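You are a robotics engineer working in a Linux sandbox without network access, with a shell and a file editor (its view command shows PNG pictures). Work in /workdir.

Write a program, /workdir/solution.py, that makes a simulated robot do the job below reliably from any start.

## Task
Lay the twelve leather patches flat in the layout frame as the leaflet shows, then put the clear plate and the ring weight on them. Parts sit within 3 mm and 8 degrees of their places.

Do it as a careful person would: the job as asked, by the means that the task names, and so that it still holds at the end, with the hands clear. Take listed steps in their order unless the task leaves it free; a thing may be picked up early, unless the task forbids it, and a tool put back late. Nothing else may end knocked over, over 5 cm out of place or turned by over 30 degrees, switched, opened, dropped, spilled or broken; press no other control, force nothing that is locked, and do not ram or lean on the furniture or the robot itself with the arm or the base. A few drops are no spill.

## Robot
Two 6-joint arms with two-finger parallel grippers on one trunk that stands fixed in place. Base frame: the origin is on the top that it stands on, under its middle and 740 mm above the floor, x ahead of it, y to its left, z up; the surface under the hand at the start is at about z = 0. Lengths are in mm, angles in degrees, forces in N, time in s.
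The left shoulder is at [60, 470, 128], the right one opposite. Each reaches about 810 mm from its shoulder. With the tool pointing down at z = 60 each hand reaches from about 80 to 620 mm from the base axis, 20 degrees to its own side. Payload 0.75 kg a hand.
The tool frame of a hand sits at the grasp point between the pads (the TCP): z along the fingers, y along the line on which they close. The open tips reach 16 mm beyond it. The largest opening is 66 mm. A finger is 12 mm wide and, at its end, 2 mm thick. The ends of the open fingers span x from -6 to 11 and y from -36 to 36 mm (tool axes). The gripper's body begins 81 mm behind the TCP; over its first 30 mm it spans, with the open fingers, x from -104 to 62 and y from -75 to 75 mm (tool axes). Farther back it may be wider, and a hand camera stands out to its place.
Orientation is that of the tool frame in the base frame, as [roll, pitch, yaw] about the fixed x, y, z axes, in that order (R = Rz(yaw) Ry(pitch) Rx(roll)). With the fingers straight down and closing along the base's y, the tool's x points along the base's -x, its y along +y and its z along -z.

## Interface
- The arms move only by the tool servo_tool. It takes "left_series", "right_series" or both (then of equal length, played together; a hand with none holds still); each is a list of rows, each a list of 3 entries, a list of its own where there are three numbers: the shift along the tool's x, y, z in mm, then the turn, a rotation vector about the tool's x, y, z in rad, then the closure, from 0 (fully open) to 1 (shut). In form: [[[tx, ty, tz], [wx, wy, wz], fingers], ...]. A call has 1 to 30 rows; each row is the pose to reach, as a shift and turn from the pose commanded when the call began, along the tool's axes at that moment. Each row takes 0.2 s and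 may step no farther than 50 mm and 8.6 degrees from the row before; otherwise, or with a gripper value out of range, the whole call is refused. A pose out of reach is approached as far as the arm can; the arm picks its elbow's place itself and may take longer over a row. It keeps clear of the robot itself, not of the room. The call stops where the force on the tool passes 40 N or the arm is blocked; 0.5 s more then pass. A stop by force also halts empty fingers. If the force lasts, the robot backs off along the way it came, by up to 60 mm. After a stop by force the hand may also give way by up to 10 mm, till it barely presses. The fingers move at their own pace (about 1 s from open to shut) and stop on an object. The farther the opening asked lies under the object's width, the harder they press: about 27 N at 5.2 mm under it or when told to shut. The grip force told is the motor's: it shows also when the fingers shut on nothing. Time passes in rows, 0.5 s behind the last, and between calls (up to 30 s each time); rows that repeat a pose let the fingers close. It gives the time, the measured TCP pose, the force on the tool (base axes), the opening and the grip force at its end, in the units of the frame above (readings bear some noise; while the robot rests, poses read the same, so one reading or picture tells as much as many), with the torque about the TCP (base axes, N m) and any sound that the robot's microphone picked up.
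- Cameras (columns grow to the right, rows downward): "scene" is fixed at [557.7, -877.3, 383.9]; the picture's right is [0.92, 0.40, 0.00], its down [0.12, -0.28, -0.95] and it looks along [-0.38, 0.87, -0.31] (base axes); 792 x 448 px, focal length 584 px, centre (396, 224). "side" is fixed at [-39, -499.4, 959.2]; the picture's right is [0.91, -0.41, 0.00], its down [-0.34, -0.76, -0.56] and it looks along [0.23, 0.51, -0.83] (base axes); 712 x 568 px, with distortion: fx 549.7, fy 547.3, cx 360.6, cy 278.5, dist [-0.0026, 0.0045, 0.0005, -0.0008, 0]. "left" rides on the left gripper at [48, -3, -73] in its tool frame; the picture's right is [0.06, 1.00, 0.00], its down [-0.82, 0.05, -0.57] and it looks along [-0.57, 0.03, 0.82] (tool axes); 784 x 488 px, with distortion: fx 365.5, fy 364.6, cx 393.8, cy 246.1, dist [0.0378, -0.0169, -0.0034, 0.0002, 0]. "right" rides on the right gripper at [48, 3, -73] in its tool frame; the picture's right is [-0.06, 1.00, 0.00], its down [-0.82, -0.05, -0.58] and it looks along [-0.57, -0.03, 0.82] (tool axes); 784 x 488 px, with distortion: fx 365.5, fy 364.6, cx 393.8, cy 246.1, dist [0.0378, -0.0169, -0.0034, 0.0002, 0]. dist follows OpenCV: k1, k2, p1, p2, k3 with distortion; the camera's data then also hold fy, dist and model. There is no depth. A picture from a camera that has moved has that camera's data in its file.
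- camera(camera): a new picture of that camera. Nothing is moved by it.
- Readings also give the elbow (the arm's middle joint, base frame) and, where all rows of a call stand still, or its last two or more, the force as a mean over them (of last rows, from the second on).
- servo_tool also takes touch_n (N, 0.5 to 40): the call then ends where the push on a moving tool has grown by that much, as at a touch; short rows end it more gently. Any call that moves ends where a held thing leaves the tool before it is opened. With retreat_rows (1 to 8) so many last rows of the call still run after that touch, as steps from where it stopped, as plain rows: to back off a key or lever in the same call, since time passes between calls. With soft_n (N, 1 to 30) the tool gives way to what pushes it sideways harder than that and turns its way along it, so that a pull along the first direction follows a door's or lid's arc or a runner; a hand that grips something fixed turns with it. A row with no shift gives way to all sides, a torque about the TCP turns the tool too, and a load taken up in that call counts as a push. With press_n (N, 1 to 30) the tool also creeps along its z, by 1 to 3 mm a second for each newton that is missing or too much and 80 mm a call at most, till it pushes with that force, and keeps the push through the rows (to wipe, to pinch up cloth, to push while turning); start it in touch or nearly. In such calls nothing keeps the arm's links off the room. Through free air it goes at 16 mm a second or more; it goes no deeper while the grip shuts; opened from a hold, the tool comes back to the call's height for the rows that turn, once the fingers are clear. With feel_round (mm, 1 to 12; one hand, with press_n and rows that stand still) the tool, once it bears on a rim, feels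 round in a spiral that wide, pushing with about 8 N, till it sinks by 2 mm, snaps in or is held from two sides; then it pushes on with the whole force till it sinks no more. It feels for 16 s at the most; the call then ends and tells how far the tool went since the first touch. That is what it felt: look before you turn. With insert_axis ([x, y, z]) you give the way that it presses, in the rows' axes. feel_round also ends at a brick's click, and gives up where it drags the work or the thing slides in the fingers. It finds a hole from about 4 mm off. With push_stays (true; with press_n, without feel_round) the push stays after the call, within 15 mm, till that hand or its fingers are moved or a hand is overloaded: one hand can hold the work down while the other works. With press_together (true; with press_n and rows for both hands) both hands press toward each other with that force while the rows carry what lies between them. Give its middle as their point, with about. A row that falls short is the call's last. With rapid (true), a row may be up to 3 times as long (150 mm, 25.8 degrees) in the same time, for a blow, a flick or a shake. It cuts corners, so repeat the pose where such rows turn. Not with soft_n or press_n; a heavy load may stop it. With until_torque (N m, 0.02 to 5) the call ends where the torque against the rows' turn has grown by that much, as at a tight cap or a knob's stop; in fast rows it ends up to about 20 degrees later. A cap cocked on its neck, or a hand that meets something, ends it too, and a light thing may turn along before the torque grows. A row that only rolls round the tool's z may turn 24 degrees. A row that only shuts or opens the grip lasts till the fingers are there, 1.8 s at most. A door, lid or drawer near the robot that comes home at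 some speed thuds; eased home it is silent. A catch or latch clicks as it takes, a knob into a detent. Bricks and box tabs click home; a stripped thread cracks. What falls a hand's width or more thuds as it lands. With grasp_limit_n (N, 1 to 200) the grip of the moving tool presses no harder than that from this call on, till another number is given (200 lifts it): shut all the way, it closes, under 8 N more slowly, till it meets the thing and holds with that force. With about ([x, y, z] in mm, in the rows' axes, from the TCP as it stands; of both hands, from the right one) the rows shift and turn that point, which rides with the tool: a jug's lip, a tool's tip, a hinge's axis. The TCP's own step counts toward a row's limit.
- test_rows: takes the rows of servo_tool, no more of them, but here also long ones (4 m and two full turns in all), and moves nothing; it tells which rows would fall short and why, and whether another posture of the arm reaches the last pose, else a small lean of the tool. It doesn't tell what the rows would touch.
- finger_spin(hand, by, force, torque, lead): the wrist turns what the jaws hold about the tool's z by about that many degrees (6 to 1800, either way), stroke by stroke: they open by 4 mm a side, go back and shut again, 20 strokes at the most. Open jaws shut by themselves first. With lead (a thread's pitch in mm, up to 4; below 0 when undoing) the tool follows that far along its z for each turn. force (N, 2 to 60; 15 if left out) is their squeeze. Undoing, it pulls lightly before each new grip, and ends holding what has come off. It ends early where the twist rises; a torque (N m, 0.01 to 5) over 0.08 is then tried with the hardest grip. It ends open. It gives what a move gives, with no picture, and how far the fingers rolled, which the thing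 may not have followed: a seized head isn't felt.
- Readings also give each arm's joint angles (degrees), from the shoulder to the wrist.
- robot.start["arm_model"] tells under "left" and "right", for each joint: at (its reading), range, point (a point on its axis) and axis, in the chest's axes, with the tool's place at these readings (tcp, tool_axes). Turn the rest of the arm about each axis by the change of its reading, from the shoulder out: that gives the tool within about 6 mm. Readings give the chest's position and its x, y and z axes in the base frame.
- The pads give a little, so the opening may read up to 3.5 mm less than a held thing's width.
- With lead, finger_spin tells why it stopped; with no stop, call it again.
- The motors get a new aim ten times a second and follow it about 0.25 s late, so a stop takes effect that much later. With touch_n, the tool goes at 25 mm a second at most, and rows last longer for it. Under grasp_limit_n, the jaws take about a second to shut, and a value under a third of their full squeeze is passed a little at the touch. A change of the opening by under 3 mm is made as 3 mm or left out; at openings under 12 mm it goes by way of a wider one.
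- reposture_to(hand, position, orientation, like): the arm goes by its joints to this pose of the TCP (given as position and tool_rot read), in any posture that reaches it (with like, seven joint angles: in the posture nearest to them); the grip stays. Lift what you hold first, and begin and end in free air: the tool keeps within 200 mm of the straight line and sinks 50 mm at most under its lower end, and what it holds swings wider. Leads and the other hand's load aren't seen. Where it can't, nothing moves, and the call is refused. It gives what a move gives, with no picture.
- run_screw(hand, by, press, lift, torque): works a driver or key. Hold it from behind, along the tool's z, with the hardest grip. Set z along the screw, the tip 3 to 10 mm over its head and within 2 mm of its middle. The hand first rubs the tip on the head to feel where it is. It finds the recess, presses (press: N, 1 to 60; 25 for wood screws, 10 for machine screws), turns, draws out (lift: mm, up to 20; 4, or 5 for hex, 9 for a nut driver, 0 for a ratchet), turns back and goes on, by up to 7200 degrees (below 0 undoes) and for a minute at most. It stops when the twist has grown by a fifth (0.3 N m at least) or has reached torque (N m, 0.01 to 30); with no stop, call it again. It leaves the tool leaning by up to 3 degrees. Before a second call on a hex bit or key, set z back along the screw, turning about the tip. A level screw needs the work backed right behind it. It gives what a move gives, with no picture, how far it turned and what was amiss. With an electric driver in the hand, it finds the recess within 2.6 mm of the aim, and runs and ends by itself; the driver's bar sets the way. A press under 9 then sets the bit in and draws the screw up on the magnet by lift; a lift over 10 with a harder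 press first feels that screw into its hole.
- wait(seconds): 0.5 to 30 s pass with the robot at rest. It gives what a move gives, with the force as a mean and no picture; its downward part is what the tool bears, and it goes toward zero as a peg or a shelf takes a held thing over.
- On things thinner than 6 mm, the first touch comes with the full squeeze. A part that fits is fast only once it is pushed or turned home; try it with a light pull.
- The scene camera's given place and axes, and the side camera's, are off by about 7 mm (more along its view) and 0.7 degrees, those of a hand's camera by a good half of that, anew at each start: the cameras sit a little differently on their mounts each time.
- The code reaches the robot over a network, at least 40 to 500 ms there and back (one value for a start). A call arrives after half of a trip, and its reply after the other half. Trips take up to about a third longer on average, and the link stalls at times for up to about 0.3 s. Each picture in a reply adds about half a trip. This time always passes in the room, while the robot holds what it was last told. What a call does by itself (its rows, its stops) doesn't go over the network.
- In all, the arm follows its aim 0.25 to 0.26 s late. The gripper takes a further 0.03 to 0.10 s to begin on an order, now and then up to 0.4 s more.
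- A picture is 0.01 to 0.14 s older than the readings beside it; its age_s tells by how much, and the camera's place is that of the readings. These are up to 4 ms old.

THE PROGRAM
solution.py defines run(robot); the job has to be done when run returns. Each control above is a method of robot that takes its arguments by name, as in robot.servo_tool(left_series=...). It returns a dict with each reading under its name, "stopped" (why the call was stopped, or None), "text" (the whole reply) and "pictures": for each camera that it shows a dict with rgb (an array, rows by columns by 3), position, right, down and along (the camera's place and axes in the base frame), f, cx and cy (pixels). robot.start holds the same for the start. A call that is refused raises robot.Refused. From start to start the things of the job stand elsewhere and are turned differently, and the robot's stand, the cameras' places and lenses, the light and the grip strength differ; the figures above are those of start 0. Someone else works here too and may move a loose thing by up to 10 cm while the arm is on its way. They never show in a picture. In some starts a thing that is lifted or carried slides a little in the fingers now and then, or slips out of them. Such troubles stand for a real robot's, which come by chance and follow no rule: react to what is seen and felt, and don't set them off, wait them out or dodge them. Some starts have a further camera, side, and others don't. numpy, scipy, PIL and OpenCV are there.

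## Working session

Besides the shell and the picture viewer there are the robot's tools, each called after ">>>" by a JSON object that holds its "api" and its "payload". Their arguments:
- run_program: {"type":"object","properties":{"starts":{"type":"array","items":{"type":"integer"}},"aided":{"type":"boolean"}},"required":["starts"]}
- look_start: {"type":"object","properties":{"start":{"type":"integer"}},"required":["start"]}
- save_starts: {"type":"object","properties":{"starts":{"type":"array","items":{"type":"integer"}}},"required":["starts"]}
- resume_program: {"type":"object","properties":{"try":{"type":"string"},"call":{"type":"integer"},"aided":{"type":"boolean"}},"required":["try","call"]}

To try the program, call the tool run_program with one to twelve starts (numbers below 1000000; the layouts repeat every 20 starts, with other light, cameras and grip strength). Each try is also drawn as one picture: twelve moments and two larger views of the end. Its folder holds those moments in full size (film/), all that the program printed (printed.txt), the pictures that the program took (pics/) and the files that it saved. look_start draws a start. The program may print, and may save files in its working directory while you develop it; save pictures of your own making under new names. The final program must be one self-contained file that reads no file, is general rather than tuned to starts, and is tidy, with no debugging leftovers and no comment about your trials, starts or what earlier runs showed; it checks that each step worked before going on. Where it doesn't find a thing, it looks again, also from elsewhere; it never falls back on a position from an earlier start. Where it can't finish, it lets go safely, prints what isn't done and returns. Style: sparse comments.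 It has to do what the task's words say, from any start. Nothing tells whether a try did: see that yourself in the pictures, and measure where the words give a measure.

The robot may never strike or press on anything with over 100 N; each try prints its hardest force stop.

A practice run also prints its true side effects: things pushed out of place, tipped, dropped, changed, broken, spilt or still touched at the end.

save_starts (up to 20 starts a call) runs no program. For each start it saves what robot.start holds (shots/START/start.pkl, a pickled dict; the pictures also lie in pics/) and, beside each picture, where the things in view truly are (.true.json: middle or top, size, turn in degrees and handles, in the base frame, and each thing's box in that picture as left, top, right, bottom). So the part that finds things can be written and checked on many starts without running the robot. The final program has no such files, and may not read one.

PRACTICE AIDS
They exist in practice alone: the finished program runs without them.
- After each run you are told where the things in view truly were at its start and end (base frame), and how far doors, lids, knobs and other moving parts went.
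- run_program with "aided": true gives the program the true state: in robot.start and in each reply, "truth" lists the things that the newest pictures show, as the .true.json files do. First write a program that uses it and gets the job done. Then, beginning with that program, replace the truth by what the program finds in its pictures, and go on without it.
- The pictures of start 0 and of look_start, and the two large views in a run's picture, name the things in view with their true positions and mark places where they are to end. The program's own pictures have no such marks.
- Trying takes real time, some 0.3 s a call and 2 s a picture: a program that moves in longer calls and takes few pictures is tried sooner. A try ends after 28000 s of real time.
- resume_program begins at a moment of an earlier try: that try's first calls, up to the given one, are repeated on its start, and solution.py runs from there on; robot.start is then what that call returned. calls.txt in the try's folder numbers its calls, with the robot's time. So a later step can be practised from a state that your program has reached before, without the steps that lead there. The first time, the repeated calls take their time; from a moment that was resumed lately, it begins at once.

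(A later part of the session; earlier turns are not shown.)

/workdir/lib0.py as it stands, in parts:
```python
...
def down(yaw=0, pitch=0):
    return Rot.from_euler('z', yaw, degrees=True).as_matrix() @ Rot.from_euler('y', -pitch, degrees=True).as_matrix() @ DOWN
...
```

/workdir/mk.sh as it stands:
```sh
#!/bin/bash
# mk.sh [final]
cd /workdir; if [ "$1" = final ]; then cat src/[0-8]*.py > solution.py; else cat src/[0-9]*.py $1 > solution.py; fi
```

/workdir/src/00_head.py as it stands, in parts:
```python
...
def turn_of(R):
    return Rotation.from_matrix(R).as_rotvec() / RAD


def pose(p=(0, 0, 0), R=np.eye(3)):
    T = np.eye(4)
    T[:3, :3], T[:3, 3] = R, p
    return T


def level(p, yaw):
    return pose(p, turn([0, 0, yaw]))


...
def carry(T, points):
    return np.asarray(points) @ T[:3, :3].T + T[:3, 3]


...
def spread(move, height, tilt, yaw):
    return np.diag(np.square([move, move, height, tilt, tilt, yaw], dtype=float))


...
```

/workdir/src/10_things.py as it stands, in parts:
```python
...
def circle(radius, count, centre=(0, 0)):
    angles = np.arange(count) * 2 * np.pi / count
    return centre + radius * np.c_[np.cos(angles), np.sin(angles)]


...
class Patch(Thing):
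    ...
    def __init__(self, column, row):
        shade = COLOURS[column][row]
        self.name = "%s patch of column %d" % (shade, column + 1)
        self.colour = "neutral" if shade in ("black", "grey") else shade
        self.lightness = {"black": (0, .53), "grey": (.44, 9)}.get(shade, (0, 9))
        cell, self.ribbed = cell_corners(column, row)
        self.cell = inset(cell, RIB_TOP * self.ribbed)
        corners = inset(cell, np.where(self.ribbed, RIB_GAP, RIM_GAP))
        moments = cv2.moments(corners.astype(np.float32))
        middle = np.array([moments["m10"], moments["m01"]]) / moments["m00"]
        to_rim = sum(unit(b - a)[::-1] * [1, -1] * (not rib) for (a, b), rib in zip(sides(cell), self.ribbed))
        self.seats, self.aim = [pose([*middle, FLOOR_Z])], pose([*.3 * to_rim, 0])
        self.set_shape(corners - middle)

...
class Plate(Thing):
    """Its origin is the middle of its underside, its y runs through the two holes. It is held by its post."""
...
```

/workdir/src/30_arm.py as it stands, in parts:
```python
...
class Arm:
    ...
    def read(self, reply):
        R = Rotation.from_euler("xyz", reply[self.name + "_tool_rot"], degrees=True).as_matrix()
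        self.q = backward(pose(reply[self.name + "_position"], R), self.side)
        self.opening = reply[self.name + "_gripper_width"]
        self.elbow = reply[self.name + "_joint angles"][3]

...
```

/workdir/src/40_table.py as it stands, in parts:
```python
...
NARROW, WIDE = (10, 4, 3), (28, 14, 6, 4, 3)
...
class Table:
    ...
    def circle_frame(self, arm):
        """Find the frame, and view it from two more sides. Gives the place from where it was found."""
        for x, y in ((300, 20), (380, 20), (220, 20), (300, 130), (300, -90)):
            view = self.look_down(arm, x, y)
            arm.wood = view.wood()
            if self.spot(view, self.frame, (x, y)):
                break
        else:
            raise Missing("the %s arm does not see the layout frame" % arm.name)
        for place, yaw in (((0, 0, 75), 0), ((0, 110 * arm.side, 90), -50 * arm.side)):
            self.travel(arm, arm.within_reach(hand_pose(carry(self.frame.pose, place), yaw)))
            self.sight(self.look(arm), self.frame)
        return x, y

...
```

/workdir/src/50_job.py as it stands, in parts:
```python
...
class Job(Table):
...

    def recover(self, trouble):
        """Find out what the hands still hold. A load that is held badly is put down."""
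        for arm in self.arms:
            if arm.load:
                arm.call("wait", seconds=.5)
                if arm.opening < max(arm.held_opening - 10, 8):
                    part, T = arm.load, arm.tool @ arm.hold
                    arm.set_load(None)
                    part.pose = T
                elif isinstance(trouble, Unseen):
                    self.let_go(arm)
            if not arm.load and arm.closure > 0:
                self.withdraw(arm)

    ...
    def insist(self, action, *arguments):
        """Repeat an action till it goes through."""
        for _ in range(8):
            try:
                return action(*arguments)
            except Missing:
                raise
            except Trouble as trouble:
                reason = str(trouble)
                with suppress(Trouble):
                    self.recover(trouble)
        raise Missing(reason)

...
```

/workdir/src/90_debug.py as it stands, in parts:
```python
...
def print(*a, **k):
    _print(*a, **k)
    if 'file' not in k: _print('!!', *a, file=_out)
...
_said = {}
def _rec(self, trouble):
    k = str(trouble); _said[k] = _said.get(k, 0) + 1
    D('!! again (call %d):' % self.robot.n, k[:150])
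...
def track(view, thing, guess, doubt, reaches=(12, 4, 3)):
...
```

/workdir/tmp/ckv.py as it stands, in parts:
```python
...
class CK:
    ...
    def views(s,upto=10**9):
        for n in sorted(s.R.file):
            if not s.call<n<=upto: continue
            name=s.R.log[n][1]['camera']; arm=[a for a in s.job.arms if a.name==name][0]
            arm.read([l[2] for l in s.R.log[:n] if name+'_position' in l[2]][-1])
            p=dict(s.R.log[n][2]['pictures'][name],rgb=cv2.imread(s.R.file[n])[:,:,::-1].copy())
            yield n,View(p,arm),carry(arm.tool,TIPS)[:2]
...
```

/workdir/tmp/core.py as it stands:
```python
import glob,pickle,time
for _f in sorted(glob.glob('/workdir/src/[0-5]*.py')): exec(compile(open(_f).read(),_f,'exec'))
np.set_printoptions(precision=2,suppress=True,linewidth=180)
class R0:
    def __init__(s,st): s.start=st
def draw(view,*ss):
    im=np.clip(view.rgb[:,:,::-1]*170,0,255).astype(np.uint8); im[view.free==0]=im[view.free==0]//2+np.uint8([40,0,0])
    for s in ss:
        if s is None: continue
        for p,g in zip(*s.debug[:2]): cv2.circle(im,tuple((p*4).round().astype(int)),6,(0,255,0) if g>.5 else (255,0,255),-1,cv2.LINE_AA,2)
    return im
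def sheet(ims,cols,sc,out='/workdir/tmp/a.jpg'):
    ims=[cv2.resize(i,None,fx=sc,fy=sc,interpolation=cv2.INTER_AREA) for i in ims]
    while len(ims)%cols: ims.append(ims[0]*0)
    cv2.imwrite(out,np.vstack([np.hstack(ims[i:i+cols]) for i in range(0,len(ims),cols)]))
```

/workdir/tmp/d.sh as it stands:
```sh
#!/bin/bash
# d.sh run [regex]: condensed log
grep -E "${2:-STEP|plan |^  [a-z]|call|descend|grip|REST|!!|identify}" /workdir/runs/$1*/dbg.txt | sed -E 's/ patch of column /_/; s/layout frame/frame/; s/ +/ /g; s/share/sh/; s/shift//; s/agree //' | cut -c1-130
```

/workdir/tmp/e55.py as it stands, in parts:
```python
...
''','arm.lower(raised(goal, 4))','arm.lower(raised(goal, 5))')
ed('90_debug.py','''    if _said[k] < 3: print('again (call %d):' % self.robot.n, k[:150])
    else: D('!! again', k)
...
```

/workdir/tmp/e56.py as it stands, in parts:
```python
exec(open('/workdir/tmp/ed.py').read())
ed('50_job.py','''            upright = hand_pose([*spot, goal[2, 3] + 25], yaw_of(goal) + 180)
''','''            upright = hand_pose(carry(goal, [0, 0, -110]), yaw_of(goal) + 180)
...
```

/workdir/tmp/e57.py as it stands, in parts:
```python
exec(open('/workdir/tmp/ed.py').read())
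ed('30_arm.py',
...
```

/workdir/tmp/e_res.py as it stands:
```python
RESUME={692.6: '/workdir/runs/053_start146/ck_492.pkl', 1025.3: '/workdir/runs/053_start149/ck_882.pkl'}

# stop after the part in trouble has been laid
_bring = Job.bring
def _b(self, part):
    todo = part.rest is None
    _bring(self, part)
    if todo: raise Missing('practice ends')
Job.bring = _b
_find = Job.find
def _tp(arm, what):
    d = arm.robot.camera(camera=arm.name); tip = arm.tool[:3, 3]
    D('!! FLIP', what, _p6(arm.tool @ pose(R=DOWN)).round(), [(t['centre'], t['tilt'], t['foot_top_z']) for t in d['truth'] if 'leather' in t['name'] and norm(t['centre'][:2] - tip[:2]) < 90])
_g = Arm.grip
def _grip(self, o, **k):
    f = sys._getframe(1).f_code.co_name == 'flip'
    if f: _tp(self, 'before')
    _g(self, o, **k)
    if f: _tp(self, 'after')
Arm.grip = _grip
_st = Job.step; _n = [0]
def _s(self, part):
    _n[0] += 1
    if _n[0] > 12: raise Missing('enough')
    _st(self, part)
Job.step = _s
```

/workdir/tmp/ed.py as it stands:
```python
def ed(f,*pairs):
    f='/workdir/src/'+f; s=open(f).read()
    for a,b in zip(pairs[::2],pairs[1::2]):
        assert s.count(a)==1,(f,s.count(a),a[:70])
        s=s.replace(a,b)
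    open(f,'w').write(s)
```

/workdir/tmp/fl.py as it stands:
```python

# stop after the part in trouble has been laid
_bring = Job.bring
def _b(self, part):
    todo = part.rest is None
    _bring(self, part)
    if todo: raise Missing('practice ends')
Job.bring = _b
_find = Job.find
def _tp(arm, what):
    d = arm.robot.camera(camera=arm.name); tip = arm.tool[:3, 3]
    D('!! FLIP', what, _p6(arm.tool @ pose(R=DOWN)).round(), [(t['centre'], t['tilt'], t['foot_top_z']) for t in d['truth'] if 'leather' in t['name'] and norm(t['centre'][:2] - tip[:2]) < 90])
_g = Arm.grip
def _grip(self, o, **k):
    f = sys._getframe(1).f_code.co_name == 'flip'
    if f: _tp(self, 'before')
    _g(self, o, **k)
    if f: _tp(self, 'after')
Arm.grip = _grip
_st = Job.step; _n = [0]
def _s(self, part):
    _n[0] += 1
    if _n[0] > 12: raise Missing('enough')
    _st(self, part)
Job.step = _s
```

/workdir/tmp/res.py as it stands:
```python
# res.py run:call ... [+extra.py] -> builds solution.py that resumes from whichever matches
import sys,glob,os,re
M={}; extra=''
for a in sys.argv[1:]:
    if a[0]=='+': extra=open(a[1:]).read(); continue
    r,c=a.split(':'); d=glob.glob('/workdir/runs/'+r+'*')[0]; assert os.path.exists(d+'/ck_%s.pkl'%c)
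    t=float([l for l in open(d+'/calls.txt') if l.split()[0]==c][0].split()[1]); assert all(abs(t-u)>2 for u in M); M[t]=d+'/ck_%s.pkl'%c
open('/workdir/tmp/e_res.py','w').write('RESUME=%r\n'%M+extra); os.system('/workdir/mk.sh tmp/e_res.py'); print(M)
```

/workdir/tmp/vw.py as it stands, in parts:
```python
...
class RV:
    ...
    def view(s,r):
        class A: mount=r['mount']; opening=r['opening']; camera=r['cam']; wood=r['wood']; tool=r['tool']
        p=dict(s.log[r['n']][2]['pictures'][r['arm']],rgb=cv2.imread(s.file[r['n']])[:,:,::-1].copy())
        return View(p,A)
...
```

```bash
cd /workdir && sed -n '/STEP clear plate call 641/,/STEP clear plate call 687/p' runs/053_start150/dbg.txt | sed -E 's/layout frame/frame/; s/ +/ /g; s/share/sh/; s/shift//; s/agree //' | grep -v '\[pic' | cut -c1-140 | head -70; cat tmp/t43.py
```

```text
STEP clear plate call 641 t 803.7
 find clear plate
 detect clear plate: 0.99 sh 0.54  [368. 47. 28. 4. 0. 0.]
 detect clear plate: 0.99 sh 0.54  [368. 47. 28. 4. 0. 0.]
 plausible post head: 1.00 sh 1.00  [ 0.01 -0. -0.03 0.01 -0.01 -0. ]
 plausible post head: 1.00 sh 1.00  [ 0.02 -0. -0.02 0.01 -0.02 -0. ]
 -> clear plate [367.86 46.77 28.8 4.38 0.36 0.15] seen-est [-0. 0. 0. 0. 0. 0.]
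STEP clear plate call 645 t 807.1
 fetch clear plate
 plan left cost 32 width 18.0 play 24 tilt 16 yaw -15 at [367.86 46.77 28.8 4.38 0.36 0.15]
 sight clear plate: 0.95 sh 0.53  [-0.05 0.44 1.38 -0.05 0.25 0.13]
 -> clear plate [367.95 46.94 30.14 4.29 0.59 0.26] seen-est [-0. 0.02 0.02 -0. 0. 0. ]
 descend 1 [-0.2 -0.9 2.51 -0.08 0.2 0.34]
 descend 1 [ 0.34 0.27 2.3 -0.03 0.08 0.24]
 descend 1 [ 0.8 0.43 1.51 -0.03 0.09 0.31]
 settle True 0 [ 1.35 -0.7 1.61 -0.19 -0.08 0.08]
 sight clear plate: 0.95 sh 0.44  [ 0.12 -0.11 0.09 -0.09 -0.02 -0.06]
 -> clear plate [368.07 46.77 30.3 4.23 0.56 0.23] seen-est [ 0.04 -0.03 0.01 -0.03 -0.01 -0.02]
 descend 1 [ 0.31 0.07 2.12 -0.03 0.11 0.21]
 descend 1 [ 0.06 0.22 0.34 -0.01 0.21 0.18]
 settle True 0 [-0.22 0.4 -1.37 -0.17 0.04 -0.12]
 descend 1 [-0.15 0.42 0.43 0.13 0.06 -0.17]
 grip 0 -> 17.3
STEP clear plate call 658 t 822.0
 deliver left
 look clear plate: 0.33 sh 0.27  [ 0.05 1.15 -0.5 0.52 -0.19 0.46]
 look clear plate: 0.75 sh 0.30  [ 6.69 -0.82 -0.79 1.68 1.05 4.12]
 sight frame: 0.99 sh 0.28  [ 0.91 -0.82 1.94 -0.2 -0.13 0.03]
 -> frame [338.89 33.85 0.12 -0.01 0.01 -0.6 ] seen-est [ 0.06 0.02 0.01 0.01 0.01 -0. ]
 look clear plate: 0.68 sh 0.30  [-0.44 0.37 0.47 0.04 -0.18 0.55]
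 look clear plate: 0.77 sh 0.30  [-2.08 1.33 1.6 0.32 -0.18 0.96]
 sight frame: 0.99 sh 0.27  [-0.21 0.64 -0.08 0.04 0.04 0.05]
 -> frame [338.91 33.85 0.12 -0.01 0.01 -0.6 ] seen-est [-0.07 0.2 0.03 -0. 0.01 0.02]
 settle True 8 [-0.24 0.43 -0.38 0.1 -0.06 0.09]
 look clear plate: 0.70 sh 0.30  [-0.29 0.28 0.29 0.04 -0.12 0.31]
 look clear plate: 0.76 sh 0.30  [-1.32 0.95 1.06 0.26 -0.17 0.77]
 sight frame: 0.98 sh 0.25  [-0.16 -0.25 0.01 -0.09 0.01 -0.05]
 -> frame [338.93 33.84 0.12 -0.01 0.01 -0.6 ] seen-est [-0.05 -0.1 -0.03 -0.05 0.02 -0.02]
 lined up [ 0.05 0.25 21.75 0.02 -0.07 0.3 ]
 thread left 
!! again (call 674): the left hand met something on its way down
STEP clear plate call 675 t 834.5
 deliver left
 look clear plate: 0.73 sh 0.30  [-0.57 0.13 0.43 -0.19 0.01 -0.1 ]
 look clear plate: 0.75 sh 0.32  [-4.08 0.72 0.98 -0.04 2.52 -3.33]
 sight frame: 0.98 sh 0.30  [-0.07 0.07 0.09 -0. 0. 0. ]
 -> frame [338.93 33.84 0.12 -0.01 0.01 -0.6 ] seen-est [-0.03 0.05 0.04 -0. 0. 0. ]
 look clear plate: 0.73 sh 0.31  [-0.32 0.15 0.08 0.08 0.12 0.02]
 look clear plate: 0.75 sh 0.32  [-5.13 1.16 1.24 0.35 3.15 -3.8 ]
 sight frame: 0.99 sh 0.27  [ 0.08 -0.18 0.25 -0.04 0. -0.04]
 -> frame [338.94 33.84 0.12 -0.01 0.01 -0.61] seen-est [ 0.04 -0.06 0.08 -0.02 0.01 -0.03]
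 settle True 2 [ 0.22 -0.12 1.08 -0.21 -0.07 -0.03]
 look clear plate: 0.74 sh 0.30  [-0.3 0.13 0.14 0.03 0.1 0.07]
 look clear plate: 0.74 sh 0.29  [-0.62 0.25 0.33 0.08 0.15 0.11]
 sight frame: 0.99 sh 0.25  [-0.23 -0.03 -0.15 -0.04 0.06 0.01]
 -> frame [338.95 33.84 0.12 -0.01 0.01 -0.61] seen-est [-0.09 -0.02 -0.06 -0.03 0.04 0.01]
 lined up [-0.27 0.21 20.37 0.26 0.12 0.07]
 thread left 
!! again (call 686): the left hand met something on its way down
STEP clear plate call 687 t 843.4
exec(open('/workdir/tmp/core.py').read()); exec(open('/workdir/tmp/vw.py').read())
import sys; ims=[]
for a in sys.argv[1:]:
    d,n=a.split(':'); R=RV(d); ns=sorted(R.file); k=[x for x in ns if x>=int(n)][0]
    im=cv2.imread(R.file[k]); cv2.putText(im,'%s %d'%(d[-3:],k),(10,30),0,1,(0,255,255),2); ims.append(im)
sheet(ims,min(2,len(ims)),.8 if len(ims)>2 else 1)
```

```bash
cd /workdir && python tmp/t43.py 053_start150:642 053_start150:650 053_start150:660 053_start150:670
```

```text
(no output)
```

View /workdir/tmp/a.jpg

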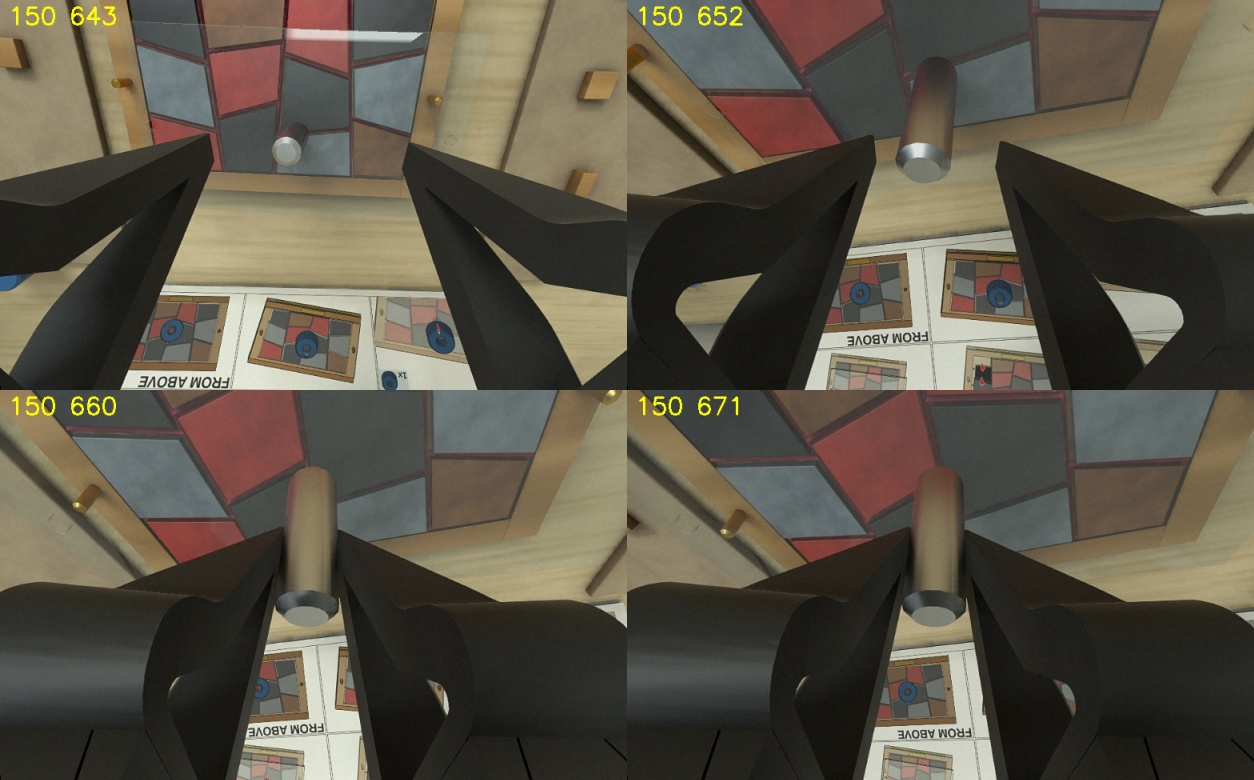

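```bash
cd /workdir && cat > tmp/t58.py <<'EOF'
exec(open('/workdir/tmp/core.py').read())
import sys,pickle,glob
d=glob.glob('/workdir/runs/'+sys.argv[1]+'*')[0]; lo,hi=int(sys.argv[2]),int(sys.argv[3]); key=sys.argv[4]
log=pickle.load(open(d+'/log.pkl','rb')); V=pickle.load(open(d+'/views.pkl','rb'))
for n in range(lo,hi):
    tr=log[n][2].get('truth') if log[n][0]=='camera' else None
    if not tr: continue
    tr=tr.get('things',tr) if isinstance(tr,dict) else tr
    print(n,[(t['centre'],t.get('turn',t.get('yaw')),t['tilt'],t['foot_top_z']) for t in tr if key in t['name']])
    for v in V:
        if v['n']==n and key in v['name'] and v['seen']:
            T=v['seen'][0]; print('    ',v['who'],'%.2f'%v['seen'][1],carry(T,[0,0,30]).round(1),turn_of(T[:3,:3]).round(1),'guess',carry(v['guess'],[0,0,30]).round(1),turn_of(v['guess'][:3,:3]).round(1))
EOF
python tmp/t58.py 053_start150 642 680 plate; cat src/20_vision.py | sed -n '/^class Sighting/,/^def search/p'
```

```text
643 [([368.0, 43.0, 59.0], -90.0, 4, [20.0, 99.0])]
645 [([368.0, 43.0, 59.0], -90.0, 4, [20.0, 99.0])]
647 [([368.0, 43.0, 59.0], -90.0, 4, [20.0, 99.0])]
     sight 0.95 [368.1  45.   60.1] [4.3 0.6 0.3] guess [368.   44.5  58.7] [4.4 0.4 0.2]
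652 [([368.0, 43.0, 59.0], -90.0, 4, [20.0, 99.0])]
     sight 0.95 [368.4  44.6  60.2] [4.2 0.6 0.2] guess [368.3  44.7  60.1] [4.3 0.6 0.3]
660 [([338.0, 34.0, 85.0], -91.0, 5, [44.0, 127.0])]
     look 0.33 [338.2  35.8  83.8] [ 1.1 -0.1 -0.3] guess [338.3  35.   84.3] [ 0.6  0.1 -0.7]
     look 0.75 [345.6  33.3  83.5] [2.2 1.2 3.4] guess [338.3  35.   84.3] [ 0.6  0.1 -0.7]
662 [([333.0, 35.0, 80.0], -95.0, 3, [45.0, 114.0])]
     look 0.68 [338.6  34.7  76.4] [ 0.2 -0.3  0.2] guess [339.1  34.4  76. ] [ 0.2 -0.1 -0.4]
     look 0.77 [337.   35.5  77.6] [ 0.5 -0.3  0.6] guess [339.1  34.4  76. ] [ 0.2 -0.1 -0.4]
671 [([333.0, 34.0, 75.0], -96.0, 3, [41.0, 110.0])]
     look 0.70 [338.8  33.9  72.4] [-0.1 -0.  -0.4] guess [339.1  33.7  72.1] [-0.1  0.1 -0.7]
     look 0.76 [337.7  34.5  73.1] [ 0.1 -0.1  0.1] guess [339.1  33.7  72.1] [-0.1  0.1 -0.7]
678 [([334.0, 34.0, 90.0], -96.0, 3, [56.0, 123.0])]
     look 0.73 [339.1  33.7  87.3] [-0.2 -0.2 -0.6] guess [339.7  33.5  86.8] [-0.  -0.2 -0.5]
     look 0.75 [336.9  34.2  87.8] [-0.1  2.3 -3.8] guess [339.7  33.5  86.8] [-0.  -0.2 -0.5]
class Sighting:
    """info: how well each direction of the pose was seen; pull: how the picture still pulls against the guess.

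    share is the part of the thing's edges that was in view, agree the part of those that the picture bore out.
    """

    def __init__(self, thing, T, info, pull, agree, share):
        self.face_down, self.pose, self.info, self.pull = thing.face_down, T, info, pull
        self.agree, self.share = agree, share

    def beats(self, agree, share):
        return self.agree > agree and self.share > share

    def merit(self):
        return self.agree - tilt_of(self.pose) / 100


def edge_candidates(view, thing, T, reach):
    """For each visible edge point: its pixel, normal and place, and the edges near it with their merits.

    Where a wall is in view, an edge in the picture may be its foot or its top, so it counts as either.
    """
    eye = carry(inv(T), view.camera[:3, 3])
    edges = thing.outline(eye)
    wall_seen = ((eye - edges.foot) * edges.facing).sum(1) > 0
    points = carry(T, np.where(wall_seen[:, None], edges.foot, edges.top))
    px, top = view.project(points), view.project(carry(T, edges.top))
    normal = unit((view.project(points + edges.along @ T[:3, :3].T) - px)[:, ::-1] * [1, -1] + 1e-9)
    outward = view.project(points + edges.facing @ T[:3, :3].T) - px
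    normal *= np.where((outward * normal).sum(1) < 0, -1, 1)[:, None]
    keep = view.shows(px) & view.shows(top)
    if keep.sum() < 20:
        return None
    px, top, normal, points, brighter, clear = (a[keep] for a in (px, top, normal, points, edges.brighter, edges.clear))
    crease = np.clip(((px - top) * normal).sum(1), 0, 20)[:, None]
    span = reach + int(crease.max()) + 4
    colours = view.profiles(px, normal, span, thing.smear)
    rise = np.gradient(np.where(clear[:, None, None], tint(colours), colours), axis=1) * 2
    strength = np.sqrt(norm(rise, axis=2))
    before, after = np.roll(strength, 1, 1), np.roll(strength, -1, 1)
    place = np.arange(-span, span + .1, .5) + .25 * (before - after) / np.minimum(before + after - 2 * strength, -1e-6)
    strength *= np.where(rise[..., 1] * brighter[:, None] < 0, .2, 1)
    peaks = np.minimum(strength, np.where(clear, .27, 9)[:, None]) * (strength >= before) * (strength > after)
    own = np.interp(view.shade(colours, thing.colour), (0, 1), (thing.off_colour, 1)) if thing.colour else np.ones_like(peaks)

    def beside(values, by):
        columns = np.arange(values.shape[1]) + np.round(2 * by).astype(int)
        return np.take_along_axis(values, np.clip(columns + np.zeros((len(px), 1), int), 0, values.shape[1] - 1), 1)

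    as_foot = peaks * beside(own, -crease - 2.5), beside(strength, -crease)
    as_top = peaks * beside(own, np.array(-2.5)) * .9 * (crease > 1) * (brighter[:, None] == 0), beside(strength, crease)
    offsets = np.hstack([place, place + crease])
    clarity = np.hstack([as_foot[0], as_top[0]]) * (abs(offsets) <= reach)
    merit = clarity * (1 + .5 * np.minimum(np.hstack([as_foot[1], as_top[1]]) / (clarity + 1e-6), 1))
    order = np.argsort(-merit, 1)[:, :8]
    return px, normal, points, keep.mean(), *(np.take_along_axis(a, order, 1) for a in (offsets, merit, clarity))


def track(view, thing, guess, doubt, reaches=(12, 4, 3)):
    """Fit the thing's edges to the picture, starting from a guess with the covariance doubt."""
    shift, prior = np.zeros(6), inv(doubt)
    for reach in reaches:
        T = shifted(guess, shift)
        found = edge_candidates(view, thing, T, reach)
        if found is None:
            return None
        px, normal, points, share, offsets, merit, clarity = found
        moves = [np.broadcast_to(axis, points.shape) for axis in np.eye(3)]
        moves += [np.cross(axis * RAD, points - T[:3, 3]) for axis in np.eye(3)]
        J = np.stack([((view.project(points + .1 * m) - px) * normal).sum(1) * 10 for m in moves], 1)
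        step, rows = np.zeros(6), np.arange(len(px))
        for width in np.geomspace(reach, max(reach / 5, .7), 7):
            best = np.argmax(merit * np.exp(-.5 * ((offsets - (J @ step)[:, None]) / (width + .7)) ** 2), 1)
            seen, clear = offsets[rows, best], np.clip((clarity[rows, best] - thing.faint) / .06, 0, 1)
            weight = clear / (1 + ((seen - J @ step) / width) ** 2) ** 2 / max(1, width / 2) ** 2
            info = J.T @ (J * weight[:, None])
            step = np.linalg.solve(info + prior, J.T @ (weight * seen) - prior @ shift)
        good = clear * (abs(seen - J @ step) < np.maximum(1, .4 * view.focal[0] / norm(points - view.camera[:3, 3], axis=1)))
        shift = shift_between(guess, shifted(T, step))
    result = Sighting(thing, shifted(guess, shift), info, prior @ shift, good.mean(), share)
    result.debug = (px + normal * np.clip(seen, -9, 9)[:, None], good, seen - J @ step, clarity[rows, best], points, normal)
    return result


def best_fit(view, thing, guess, *trials):
    """Track with ever looser doubts and wider reaches, till the picture bears the thing out well."""
    best = None
    for lit, (doubt, reaches) in product([view, view.in_glare()] if thing.colour else [view], trials):
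        seen = track(lit, thing, guess, doubt, reaches)
        if seen and seen.beats(*thing.to_follow) and (best is None or seen.agree > best.agree + .1):
            best = seen
        if best and best.agree > .82:
            break
    return best


def search(view, thing, z, centre, radius, scales, keep=6):
```

```bash
cd /workdir && for d in runs/03[2-9]_* runs/04[0-6]_* runs/056*; do [ -f $d/dbg.txt ] && echo -n "$(basename $d | sed 's/start//'):" && grep -h "look clear plate" $d/dbg.txt | sed -E 's/.*agree 0?\.?([0-9.]+) share 0.([0-9]+).*/\1/' | head -8 | tr '\n' ' ' && echo -n "| "; done; echo; cat tmp/vw.py | head -40
```

```text
032_114:82 98 1.00 1.00 | 032_115:97 97 95 81 74 | 032_118:96 1.00 1.00 79 88 | 032_119:98 98 99 98 | 032_121:98 1.00 1.00 99 | 032_122:97 1.00 1.00 82 85 | 032_123:92 92 94 98 97 | 032_124:97 97 99 82 | 032_125:87 91 94 89 77 82 | 032_130:94 98 1.00 81 80 | 033_114:92 1.00 1.00 1.00 | 034_126:94 93 96 97 70 93 95 93 | 034_127:91 86 91 93 | 034_128:97 97 97 98 | 034_129:96 1.00 1.00 1.00 | 034_131:96 92 99 97 | 034_132:85 91 79 86 | 034_133:96 98 94 84 | 034_134:96 96 98 1.00 | 034_135:95 93 99 95 96 | 034_136:98 99 98 99 | 034_137:93 96 98 82 82 | 034_139:91 98 98 1.00 | 035_140:| 035_141:| 035_142:| 035_143:| 035_145:91 85 85 93 | 035_147:99 96 99 98 | 036_147:| 037_141:| 038_142:| 039_143:| 040_140:93 91 94 88 | 041_147:| 042_141:97 1.00 98 1.00 | 043_142:90 98 98 99 91 | 044_143:97 98 84 91 | 045_146:| 045_148:91 98 95 97 98 1.00 | 045_149:90 80 71 92 79 93 76 95 | 045_150:| 045_151:| 045_152:95 93 98 92 | 045_153:94 94 95 97 96 | 045_156:29 32 12 39 26 58 27 55 | 056_158:96 1.00 99 93 76 96 96 98 | 
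# exec after core. RV(run) gives .views (dicts), .view(rec) -> View, .truth(n)
import os
class RV:
    def __init__(s,d):
        s.d=sorted(glob.glob('/workdir/runs/%03d_*'%d))[-1] if isinstance(d,int) else glob.glob('/workdir/runs/'+d+'*')[0]
        s.log=pickle.load(open(s.d+'/log.pkl','rb')); s.views=pickle.load(open(s.d+'/views.pkl','rb'))
        files=[f for f in sorted(glob.glob(s.d+'/pics/*.png'),key=lambda f:int(os.path.basename(f).split('_')[0])) if not os.path.basename(f).startswith('000_')]
        cams=[i for i,l in enumerate(s.log) if l[0]=='camera']
        s.file=dict(zip(cams,files[len(files)-len(cams):] if len(files)>len(cams) else files))
        s.patches=[Patch(c,r) for c in range(4) for r in range(3)]
        s.things={t.name:t for t in s.patches+[Frame(s.patches),Plate(),Ring()]}
    def view(s,r):
        class A: mount=r['mount']; opening=r['opening']; camera=r['cam']; wood=r['wood']; tool=r['tool']
        p=dict(s.log[r['n']][2]['pictures'][r['arm']],rgb=cv2.imread(s.file[r['n']])[:,:,::-1].copy())
        return View(p,A)
    def truth(s,n,T):
        tr=s.log[n][2].get('truth'); tr=tr.get('things',tr) if isinstance(tr,dict) else tr
        return tr and min((t for t in tr if 'leather' in t['name']),key=lambda t:norm(np.array(t['centre'][:2])-T[:2,3]),default=None)
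def crop(v,pts,good,centre,half=110,sc=3,lines=()):
    im=np.clip(v.rgb[:,:,::-1]*190,0,255).astype(np.uint8)
    M=np.float32([[sc,0,(half-centre[0])*sc],[0,sc,(half*.8-centre[1])*sc]])
    im=cv2.warpAffine(im,M,(2*half*sc,int(1.6*half*sc)),flags=cv2.INTER_CUBIC)
    for L,c in lines: cv2.polylines(im,[((L@M[:,:2].T+M[:,2])*4).round().astype(np.int32)],True,c,1,cv2.LINE_AA,2)
    for p,g in zip(pts@M[:,:2].T+M[:,2],good): cv2.circle(im,tuple((p*4).round().astype(int)),7,(0,255,0) if g>.5 else (255,0,255),-1,cv2.LINE_AA,2)
    return im
```

```bash
cd /workdir && ./mk.sh && cat > tmp/t59.py <<'EOF'
exec(open('/workdir/tmp/core.py').read()); exec(open('/workdir/tmp/vw.py').read())
R=RV('053_start150'); ims=[]
for n in (660,662,671,678):
    r=[v for v in R.views if v['n']==n and v['name']=='clear plate'][0]; v=R.view(r); P=Plate(); print(n)
    best=None
    for yaw in (0,-4,4,-8,8):
        out=[]
        for doubt,reach in ((spread(1,1,.3,2),NARROW),(spread(4,4,8,10),WIDE),(spread(2,2,4,3),WIDE)):
            s=track(v,P,r['guess']@level([0,0,0],yaw),doubt,reach); out.append('%.2f %.2f %s %s'%(s.agree,s.share,carry(s.pose,[0,0,30]).round(),turn_of(s.pose[:3,:3]).round()))
            if best is None or s.agree>best.agree: best=s
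        print('  ',yaw,*out)
    im=np.clip(v.rgb[:,:,::-1]*190,0,255).astype(np.uint8).copy()
    for p,g in zip(*best.debug[:2]): cv2.circle(im,tuple(p.round().astype(int)),2,(0,255,0) if g>.5 else (255,0,255),-1)
    ims.append(im)
sheet(ims,2,.8)
EOF
python tmp/t59.py
```

```text
660
   0 0.33 0.27 [338.  36.  84.] [ 1. -0. -0.] 0.75 0.30 [346.  33.  83.] [2. 1. 3.] 0.78 0.29 [341.  35.  86.] [3. 4. 1.]
   -4 0.22 0.28 [339.  35.  84.] [ 1.  0. -5.] 0.73 0.30 [346.  33.  83.] [2. 1. 3.] 0.79 0.28 [343.  34.  86.] [ 2.  1. -0.]
   4 0.41 0.29 [339.  36.  83.] [1. 0. 3.] 0.75 0.30 [346.  33.  83.] [2. 1. 3.] 0.78 0.29 [341.  35.  86.] [3. 4. 1.]
   -8 0.30 0.27 [339.  34.  84.] [ 1.  0. -9.] 0.77 0.29 [345.  34.  85.] [2. 0. 1.] 0.65 0.28 [342.  35.  86.] [ 2.  0. -3.]
   8 0.35 0.30 [339.  34.  84.] [ 1. -0.  9.] 0.84 0.29 [343.  34.  85.] [3. 1. 5.] 0.73 0.29 [342.  35.  86.] [3. 1. 5.]
662
   0 0.68 0.30 [339.  35.  76.] [ 0. -0.  0.] 0.77 0.30 [337.  36.  78.] [ 0. -0.  1.] 0.77 0.30 [338.  35.  77.] [ 0. -1.  1.]
   -4 0.70 0.29 [338.  35.  77.] [ 0. -0. -3.] 0.70 0.30 [338.  35.  77.] [-0. -1. -5.] 0.75 0.29 [338.  35.  77.] [-0. -1. -4.]
   4 0.76 0.30 [339.  35.  76.] [ 0. -0.  0.] 0.77 0.30 [337.  36.  78.] [ 0. -1.  1.] 0.78 0.30 [338.  35.  77.] [ 0. -0.  1.]
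   -8 0.67 0.29 [338.  35.  77.] [ 0. -0. -4.] 0.72 0.30 [338.  35.  77.] [-0. -1. -6.] 0.73 0.30 [338.  35.  77.] [-0. -1. -6.]
   8 0.65 0.31 [339.  35.  76.] [ 0. -0.  5.] 0.79 0.30 [337.  36.  78.] [ 0. -1.  1.] 0.75 0.30 [338.  35.  77.] [ 0. -1.  1.]
671
   0 0.70 0.30 [339.  34.  72.] [-0. -0. -0.] 0.76 0.30 [338.  34.  73.] [ 0. -0.  0.] 0.75 0.30 [338.  34.  73.] [ 0. -0.  0.]
   -4 0.67 0.29 [339.  34.  72.] [-0.  0. -5.] 0.72 0.29 [338.  34.  73.] [-0. -0. -6.] 0.67 0.29 [339.  34.  72.] [-0. -1. -5.]
   4 0.73 0.30 [339.  34.  72.] [-0. -0. -0.] 0.75 0.29 [338.  34.  73.] [ 0. -0. -0.] 0.72 0.30 [338.  34.  73.] [ 0. -0.  0.]
   -8 0.68 0.29 [338.  34.  73.] [-0. -0. -6.] 0.69 0.30 [338.  34.  73.] [-0. -0. -5.] 0.70 0.29 [338.  34.  73.] [-0. -0. -7.]
   8 0.61 0.32 [339.  34.  72.] [0. 0. 5.] 0.75 0.29 [338.  34.  73.] [ 0. -0.  0.] 0.75 0.29 [338.  34.  73.] [ 0. -0.  0.]
678
   0 0.73 0.30 [339.  34.  87.] [-0. -0. -1.] 0.75 0.32 [337.  34.  88.] [-0.  2. -4.] 0.74 0.31 [339.  34.  87.] [-0.  1. -3.]
   -4 0.71 0.29 [339.  34.  87.] [-0. -0. -6.] 0.77 0.29 [339.  34.  88.] [-0. -1. -8.] 0.73 0.29 [338.  34.  88.] [-0. -0. -5.]
   4 0.76 0.30 [339.  34.  87.] [-0. -0. -0.] 0.76 0.29 [339.  34.  88.] [-0. -0. -0.] 0.80 0.30 [339.  34.  88.] [-0. -0. -0.]
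   -8 0.72 0.29 [339.  34.  88.] [-0. -0. -7.] 0.74 0.29 [339.  34.  88.] [-0. -2. -9.] 0.75 0.29 [339.  34.  88.] [-0. -1. -8.]
   8 0.63 0.31 [339.  34.  87.] [ 0. -0.  6.] 0.65 0.33 [338.  37.  92.] [ 1. -6. 10.] 0.66 0.32 [340.  35.  89.] [ 0. -6.  8.]
```

View /workdir/tmp/a.jpg

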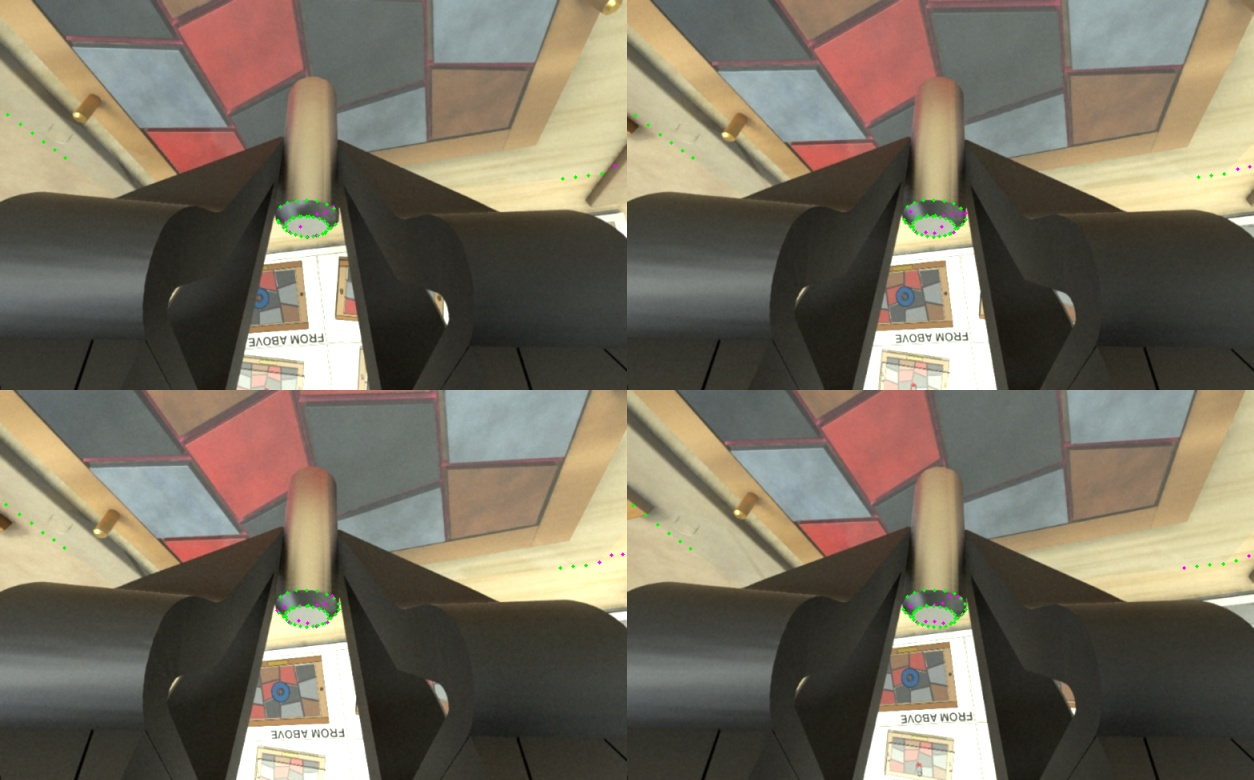

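```bash
cd /workdir && for d in runs/0*; do [ -f $d/dbg.txt ] || continue; grep -q STAGED $d/dbg.txt && continue; awk -v d=$(basename $d) '/^STEP/{s=$0} /\[call .*left the tool/{sub(/ t .*/,"",s); print d, s}' $d/dbg.txt; done | sed 's/patch of column //; s/start//; s/STEP //' | tr '\n' ';'; echo; ls -d runs/0* | wc -l
```

```text
023_103 brown 3 call 227;028_111 red 3 call 262;032_118 grey 4 call 401;032_122 ring weight call 498;034_132 ring weight call 416;050_156 grey 1 call 173;050_156 grey 1 call 191;050_156 grey 1 call 301;050_156 grey 1 call 315;050_156 grey 1 call 327;051_156 grey 1 call 177;052_156 grey 1 call 358;052_156 grey 1 call 542;052_156 grey 1 call 568;
122
```

```bash
cd /workdir && cat > tmp/e58.py <<'EOF'
exec(open('/workdir/tmp/ed.py').read())
ed('50_job.py',
'''    def recover(self, trouble):
        """Find out what the hands still hold. A load that is held badly is put down."""''',
'''    def recover(self, trouble, again):
        """Find out what the hands still hold. A load that is held badly, or troubles again and again, is put down."""''',
'''                elif isinstance(trouble, Unseen):''',
'''                elif isinstance(trouble, Unseen) or again > 2:''',
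'''        for _ in range(8):
            try:''',
'''        for again in range(8):
            try:''',
'''self.recover(trouble)''','''self.recover(trouble, again)''')
ed('90_debug.py','def _rec(self, trouble):','def _rec(self, trouble, again):')
EOF
python tmp/e58.py; for s in 146 148 149; do echo == $s; tmp/d.sh 053_start$s "STEP|  flip|  fetch|set_down|STAGED" | awk '/^STEP/{s=$2" c"$4; next} {printf "%s:%s ", s, ($1=="!!"?"STAGED":$1)}' | grep -oE "([^ ]+ c[0-9]+:[a-zA-Z_]+ ){0,4}[^ ]+ c[0-9]+:flip" | head -2; done
```

```text
== 146
black_3 c421:fetch black_3 c429:STAGED black_3 c438:fetch black_3 c441:fetch black_3 c455:flip
black_3 c455:set_down black_3 c464:fetch black_3 c492:flip black_3 c508:fetch black_3 c547:flip
== 148
red_2 c142:fetch red_2 c150:STAGED red_2 c158:fetch red_2 c161:fetch red_2 c175:flip
red_2 c175:set_down red_2 c184:fetch red_2 c208:fetch red_2 c232:flip
== 149
black_4 c451:fetch black_4 c460:STAGED black_4 c469:fetch black_4 c473:fetch black_4 c492:flip
black_4 c492:set_down black_4 c501:fetch black_4 c529:fetch black_4 c552:flip
```

```bash
cd /workdir && python tmp/res.py 053_start146:464 053_start149:501 053_start148:184 +tmp/fl.py
```

```text
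{662.1: '/workdir/runs/053_start146/ck_464.pkl', 616.6: '/workdir/runs/053_start149/ck_501.pkl', 250.4: '/workdir/runs/053_start148/ck_184.pkl'}
```

>>> {"api": "resume_program", "payload": {"try": "runs/053_start146", "call": 464, "aided": true}}

```text
start 146: the program ran to its end; ended at 952 s after 215 calls; force stops 1, the hardest at 48 N; side effects: none; picture: runs/057_start146/film.png
truly, at the start (base frame, mm): layout frame middle [240.0, 54.0, 19.0], turned -95.0 degrees; leather patch middle [188.0, -255.0, 19.0], turned -77.0 degrees; leather patch middle [201.0, 261.0, 19.0], turned -103.0 degrees; leather patch middle [259.0, -251.0, 19.0], turned -80.0 degrees; leather patch middle [281.0, 348.0, 19.0], turned -97.0 degrees; leather patch middle [252.0, -163.0, 19.0], turned -71.0 degrees; leather patch middle [203.0, 436.0, 19.0], turned -100.0 degrees; leather patch middle [270.0, -334.0, 19.0], turned -81.0 degrees; leather patch middle [278.0, 264.0, 19.0], turned -80.0 degrees; leather patch middle [278.0, 435.0, 19.0], turned -105.0 degrees; leather patch middle [181.0, -170.0, 19.0], turned -78.0 degrees; leather patch middle [192.0, -341.0, 19.0], turned -89.0 degrees; leather patch middle [200.0, 352.0, 19.0], turned -81.0 degrees; pressing plate middle [403.0, 346.0, 51.0], turned -91.0 degrees; ring weight middle [342.0, -158.0, 25.0], turned -21.0 degrees; patch board middle [321.0, 348.0, 11.0], turned -91.0 degrees
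truly, at the end (base frame, mm): layout frame middle [240.0, 54.0, 19.0], turned -95.0 degrees; leather patch middle [203.0, 133.0, 18.0], turned -96.0 degrees; leather patch middle [246.0, 131.0, 18.0], turned -95.0 degrees; leather patch middle [290.0, 130.0, 18.0], turned -96.0 degrees; leather patch middle [203.0, 83.0, 18.0], turned -94.0 degrees; leather patch middle [246.0, 80.0, 18.0], turned -95.0 degrees; leather patch middle [289.0, 76.0, 18.0], turned -94.0 degrees; leather patch middle [192.0, 31.0, 18.0], turned -95.0 degrees; leather patch middle [233.0, 28.0, 18.0], turned -95.0 degrees; leather patch middle [66.0, 32.0, 2.0], turned -145.0 degrees; leather patch middle [181.0, -170.0, 19.0], turned -78.0 degrees; leather patch middle [192.0, -341.0, 19.0], turned -89.0 degrees; leather patch middle [218.0, 350.0, 18.0], turned -94.0 degrees; pressing plate middle [403.0, 346.0, 51.0], turned -91.0 degrees; ring weight middle [342.0, -158.0, 25.0], turned -21.0 degrees; patch board middle [321.0, 347.0, 11.0], turned -91.0 degrees
stopped: enough
not done: black patch of column 3, black patch of column 4, grey patch of column 4, red patch of column 4, clear plate, ring weight
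cpu 9 s {'STAGED': 0, 'again': 0, ' nudge': 0, ' flip': 5}
```

```bash
cd /workdir && tmp/d.sh 057_start146 "FLIP|plan |  flip|call .*stop|grip 0|again" | sed 's/np.float64//g' | head -24; grep -B1 "FLIP" runs/057_start146/dbg.txt | grep pic | head -4
```

```text
 plan left cost -121 width 43.2 play 14 tilt 28 yaw -4 at [89.66 79.29 0. 0. 0. -5.69]
 grip 0 -> 42.6
 flip left
!! FLIP before [ 81. 82. 74. 109. -13. 130.] [([66.0, 86.0, 71.0], 71, [44.0, 99.0])]
!! FLIP after [ 81. 81. 73. 108. -13. 130.] [([69.0, 20.0, 2.0], 180, [0.0, 5.0])]
 plan right cost 58 width 49.4 play 14 tilt 16 yaw 74 at [ 65.51 21.13 1.09 -0.34 -0.81 -57.61]
 grip 0 -> 49.5
 flip right
 plan left cost -104 width 49.4 play 14 tilt 28 yaw 74 at [ 90.76 80.99 0. 0. 0. -65.93]
 grip 0 -> 49.2
 flip left
!! FLIP before [ 81. 80. 73. 112. -7. 134.] [([67.0, 87.0, 70.0], 71, [41.0, 99.0])]
!! FLIP after [ 81. 79. 73. 111. -7. 134.] [([68.0, 160.0, 2.0], 180, [0.0, 5.0])]
 plan left cost 9 width 43.2 play 14 tilt 0 yaw -4 at [ 65.25 157.17 1.34 -2.44 -0.19 18.43]
 grip 0 -> 42.6
 flip left
 plan left cost -121 width 43.2 play 14 tilt 28 yaw -4 at [90.4 79.13 0. 0. 0. -5.72]
 grip 0 -> 42.6
 flip left
!! FLIP before [ 81. 82. 75. 108. -13. 130.] [([66.0, 86.0, 72.0], 71, [44.0, 99.0])]
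!! FLIP after [ 81. 82. 74. 108. -13. 130.] [([66.0, 32.0, 2.0], 180, [0.0, 5.0])]
      [pic 500 left]
      [pic 502 left]
      [pic 601 left]
      [pic 603 left]
```

```bash
cd /workdir && python tmp/t43.py 057_start146:500 057_start146:502 && grep -E "^49[0-9] |^50[0-5] " runs/057_start146/calls.txt | cut -c1-100; python - <<'EOF'
import pickle
log=pickle.load(open('/workdir/runs/057_start146/log.pkl','rb'))
for i,l in enumerate(log):
    if l[2].get('stopped'): print(i,l[0],l[2]['stopped'][:200])
EOF
```

```text
490 689.4 s servo_tool
491 691.1 s servo_tool
492 698.1 s servo_tool
493 701.4 s servo_tool
494 707.0 s servo_tool
495 708.1 s servo_tool
496 709.1 s servo_tool
497 710.1 s servo_tool
498 711.0 s servo_tool
499 712.0 s servo_tool
500 712.2 s camera
501 713.9 s servo_tool
502 714.2 s camera
503 720.3 s servo_tool
504 727.1 s servo_tool
505 730.3 s servo_tool
```

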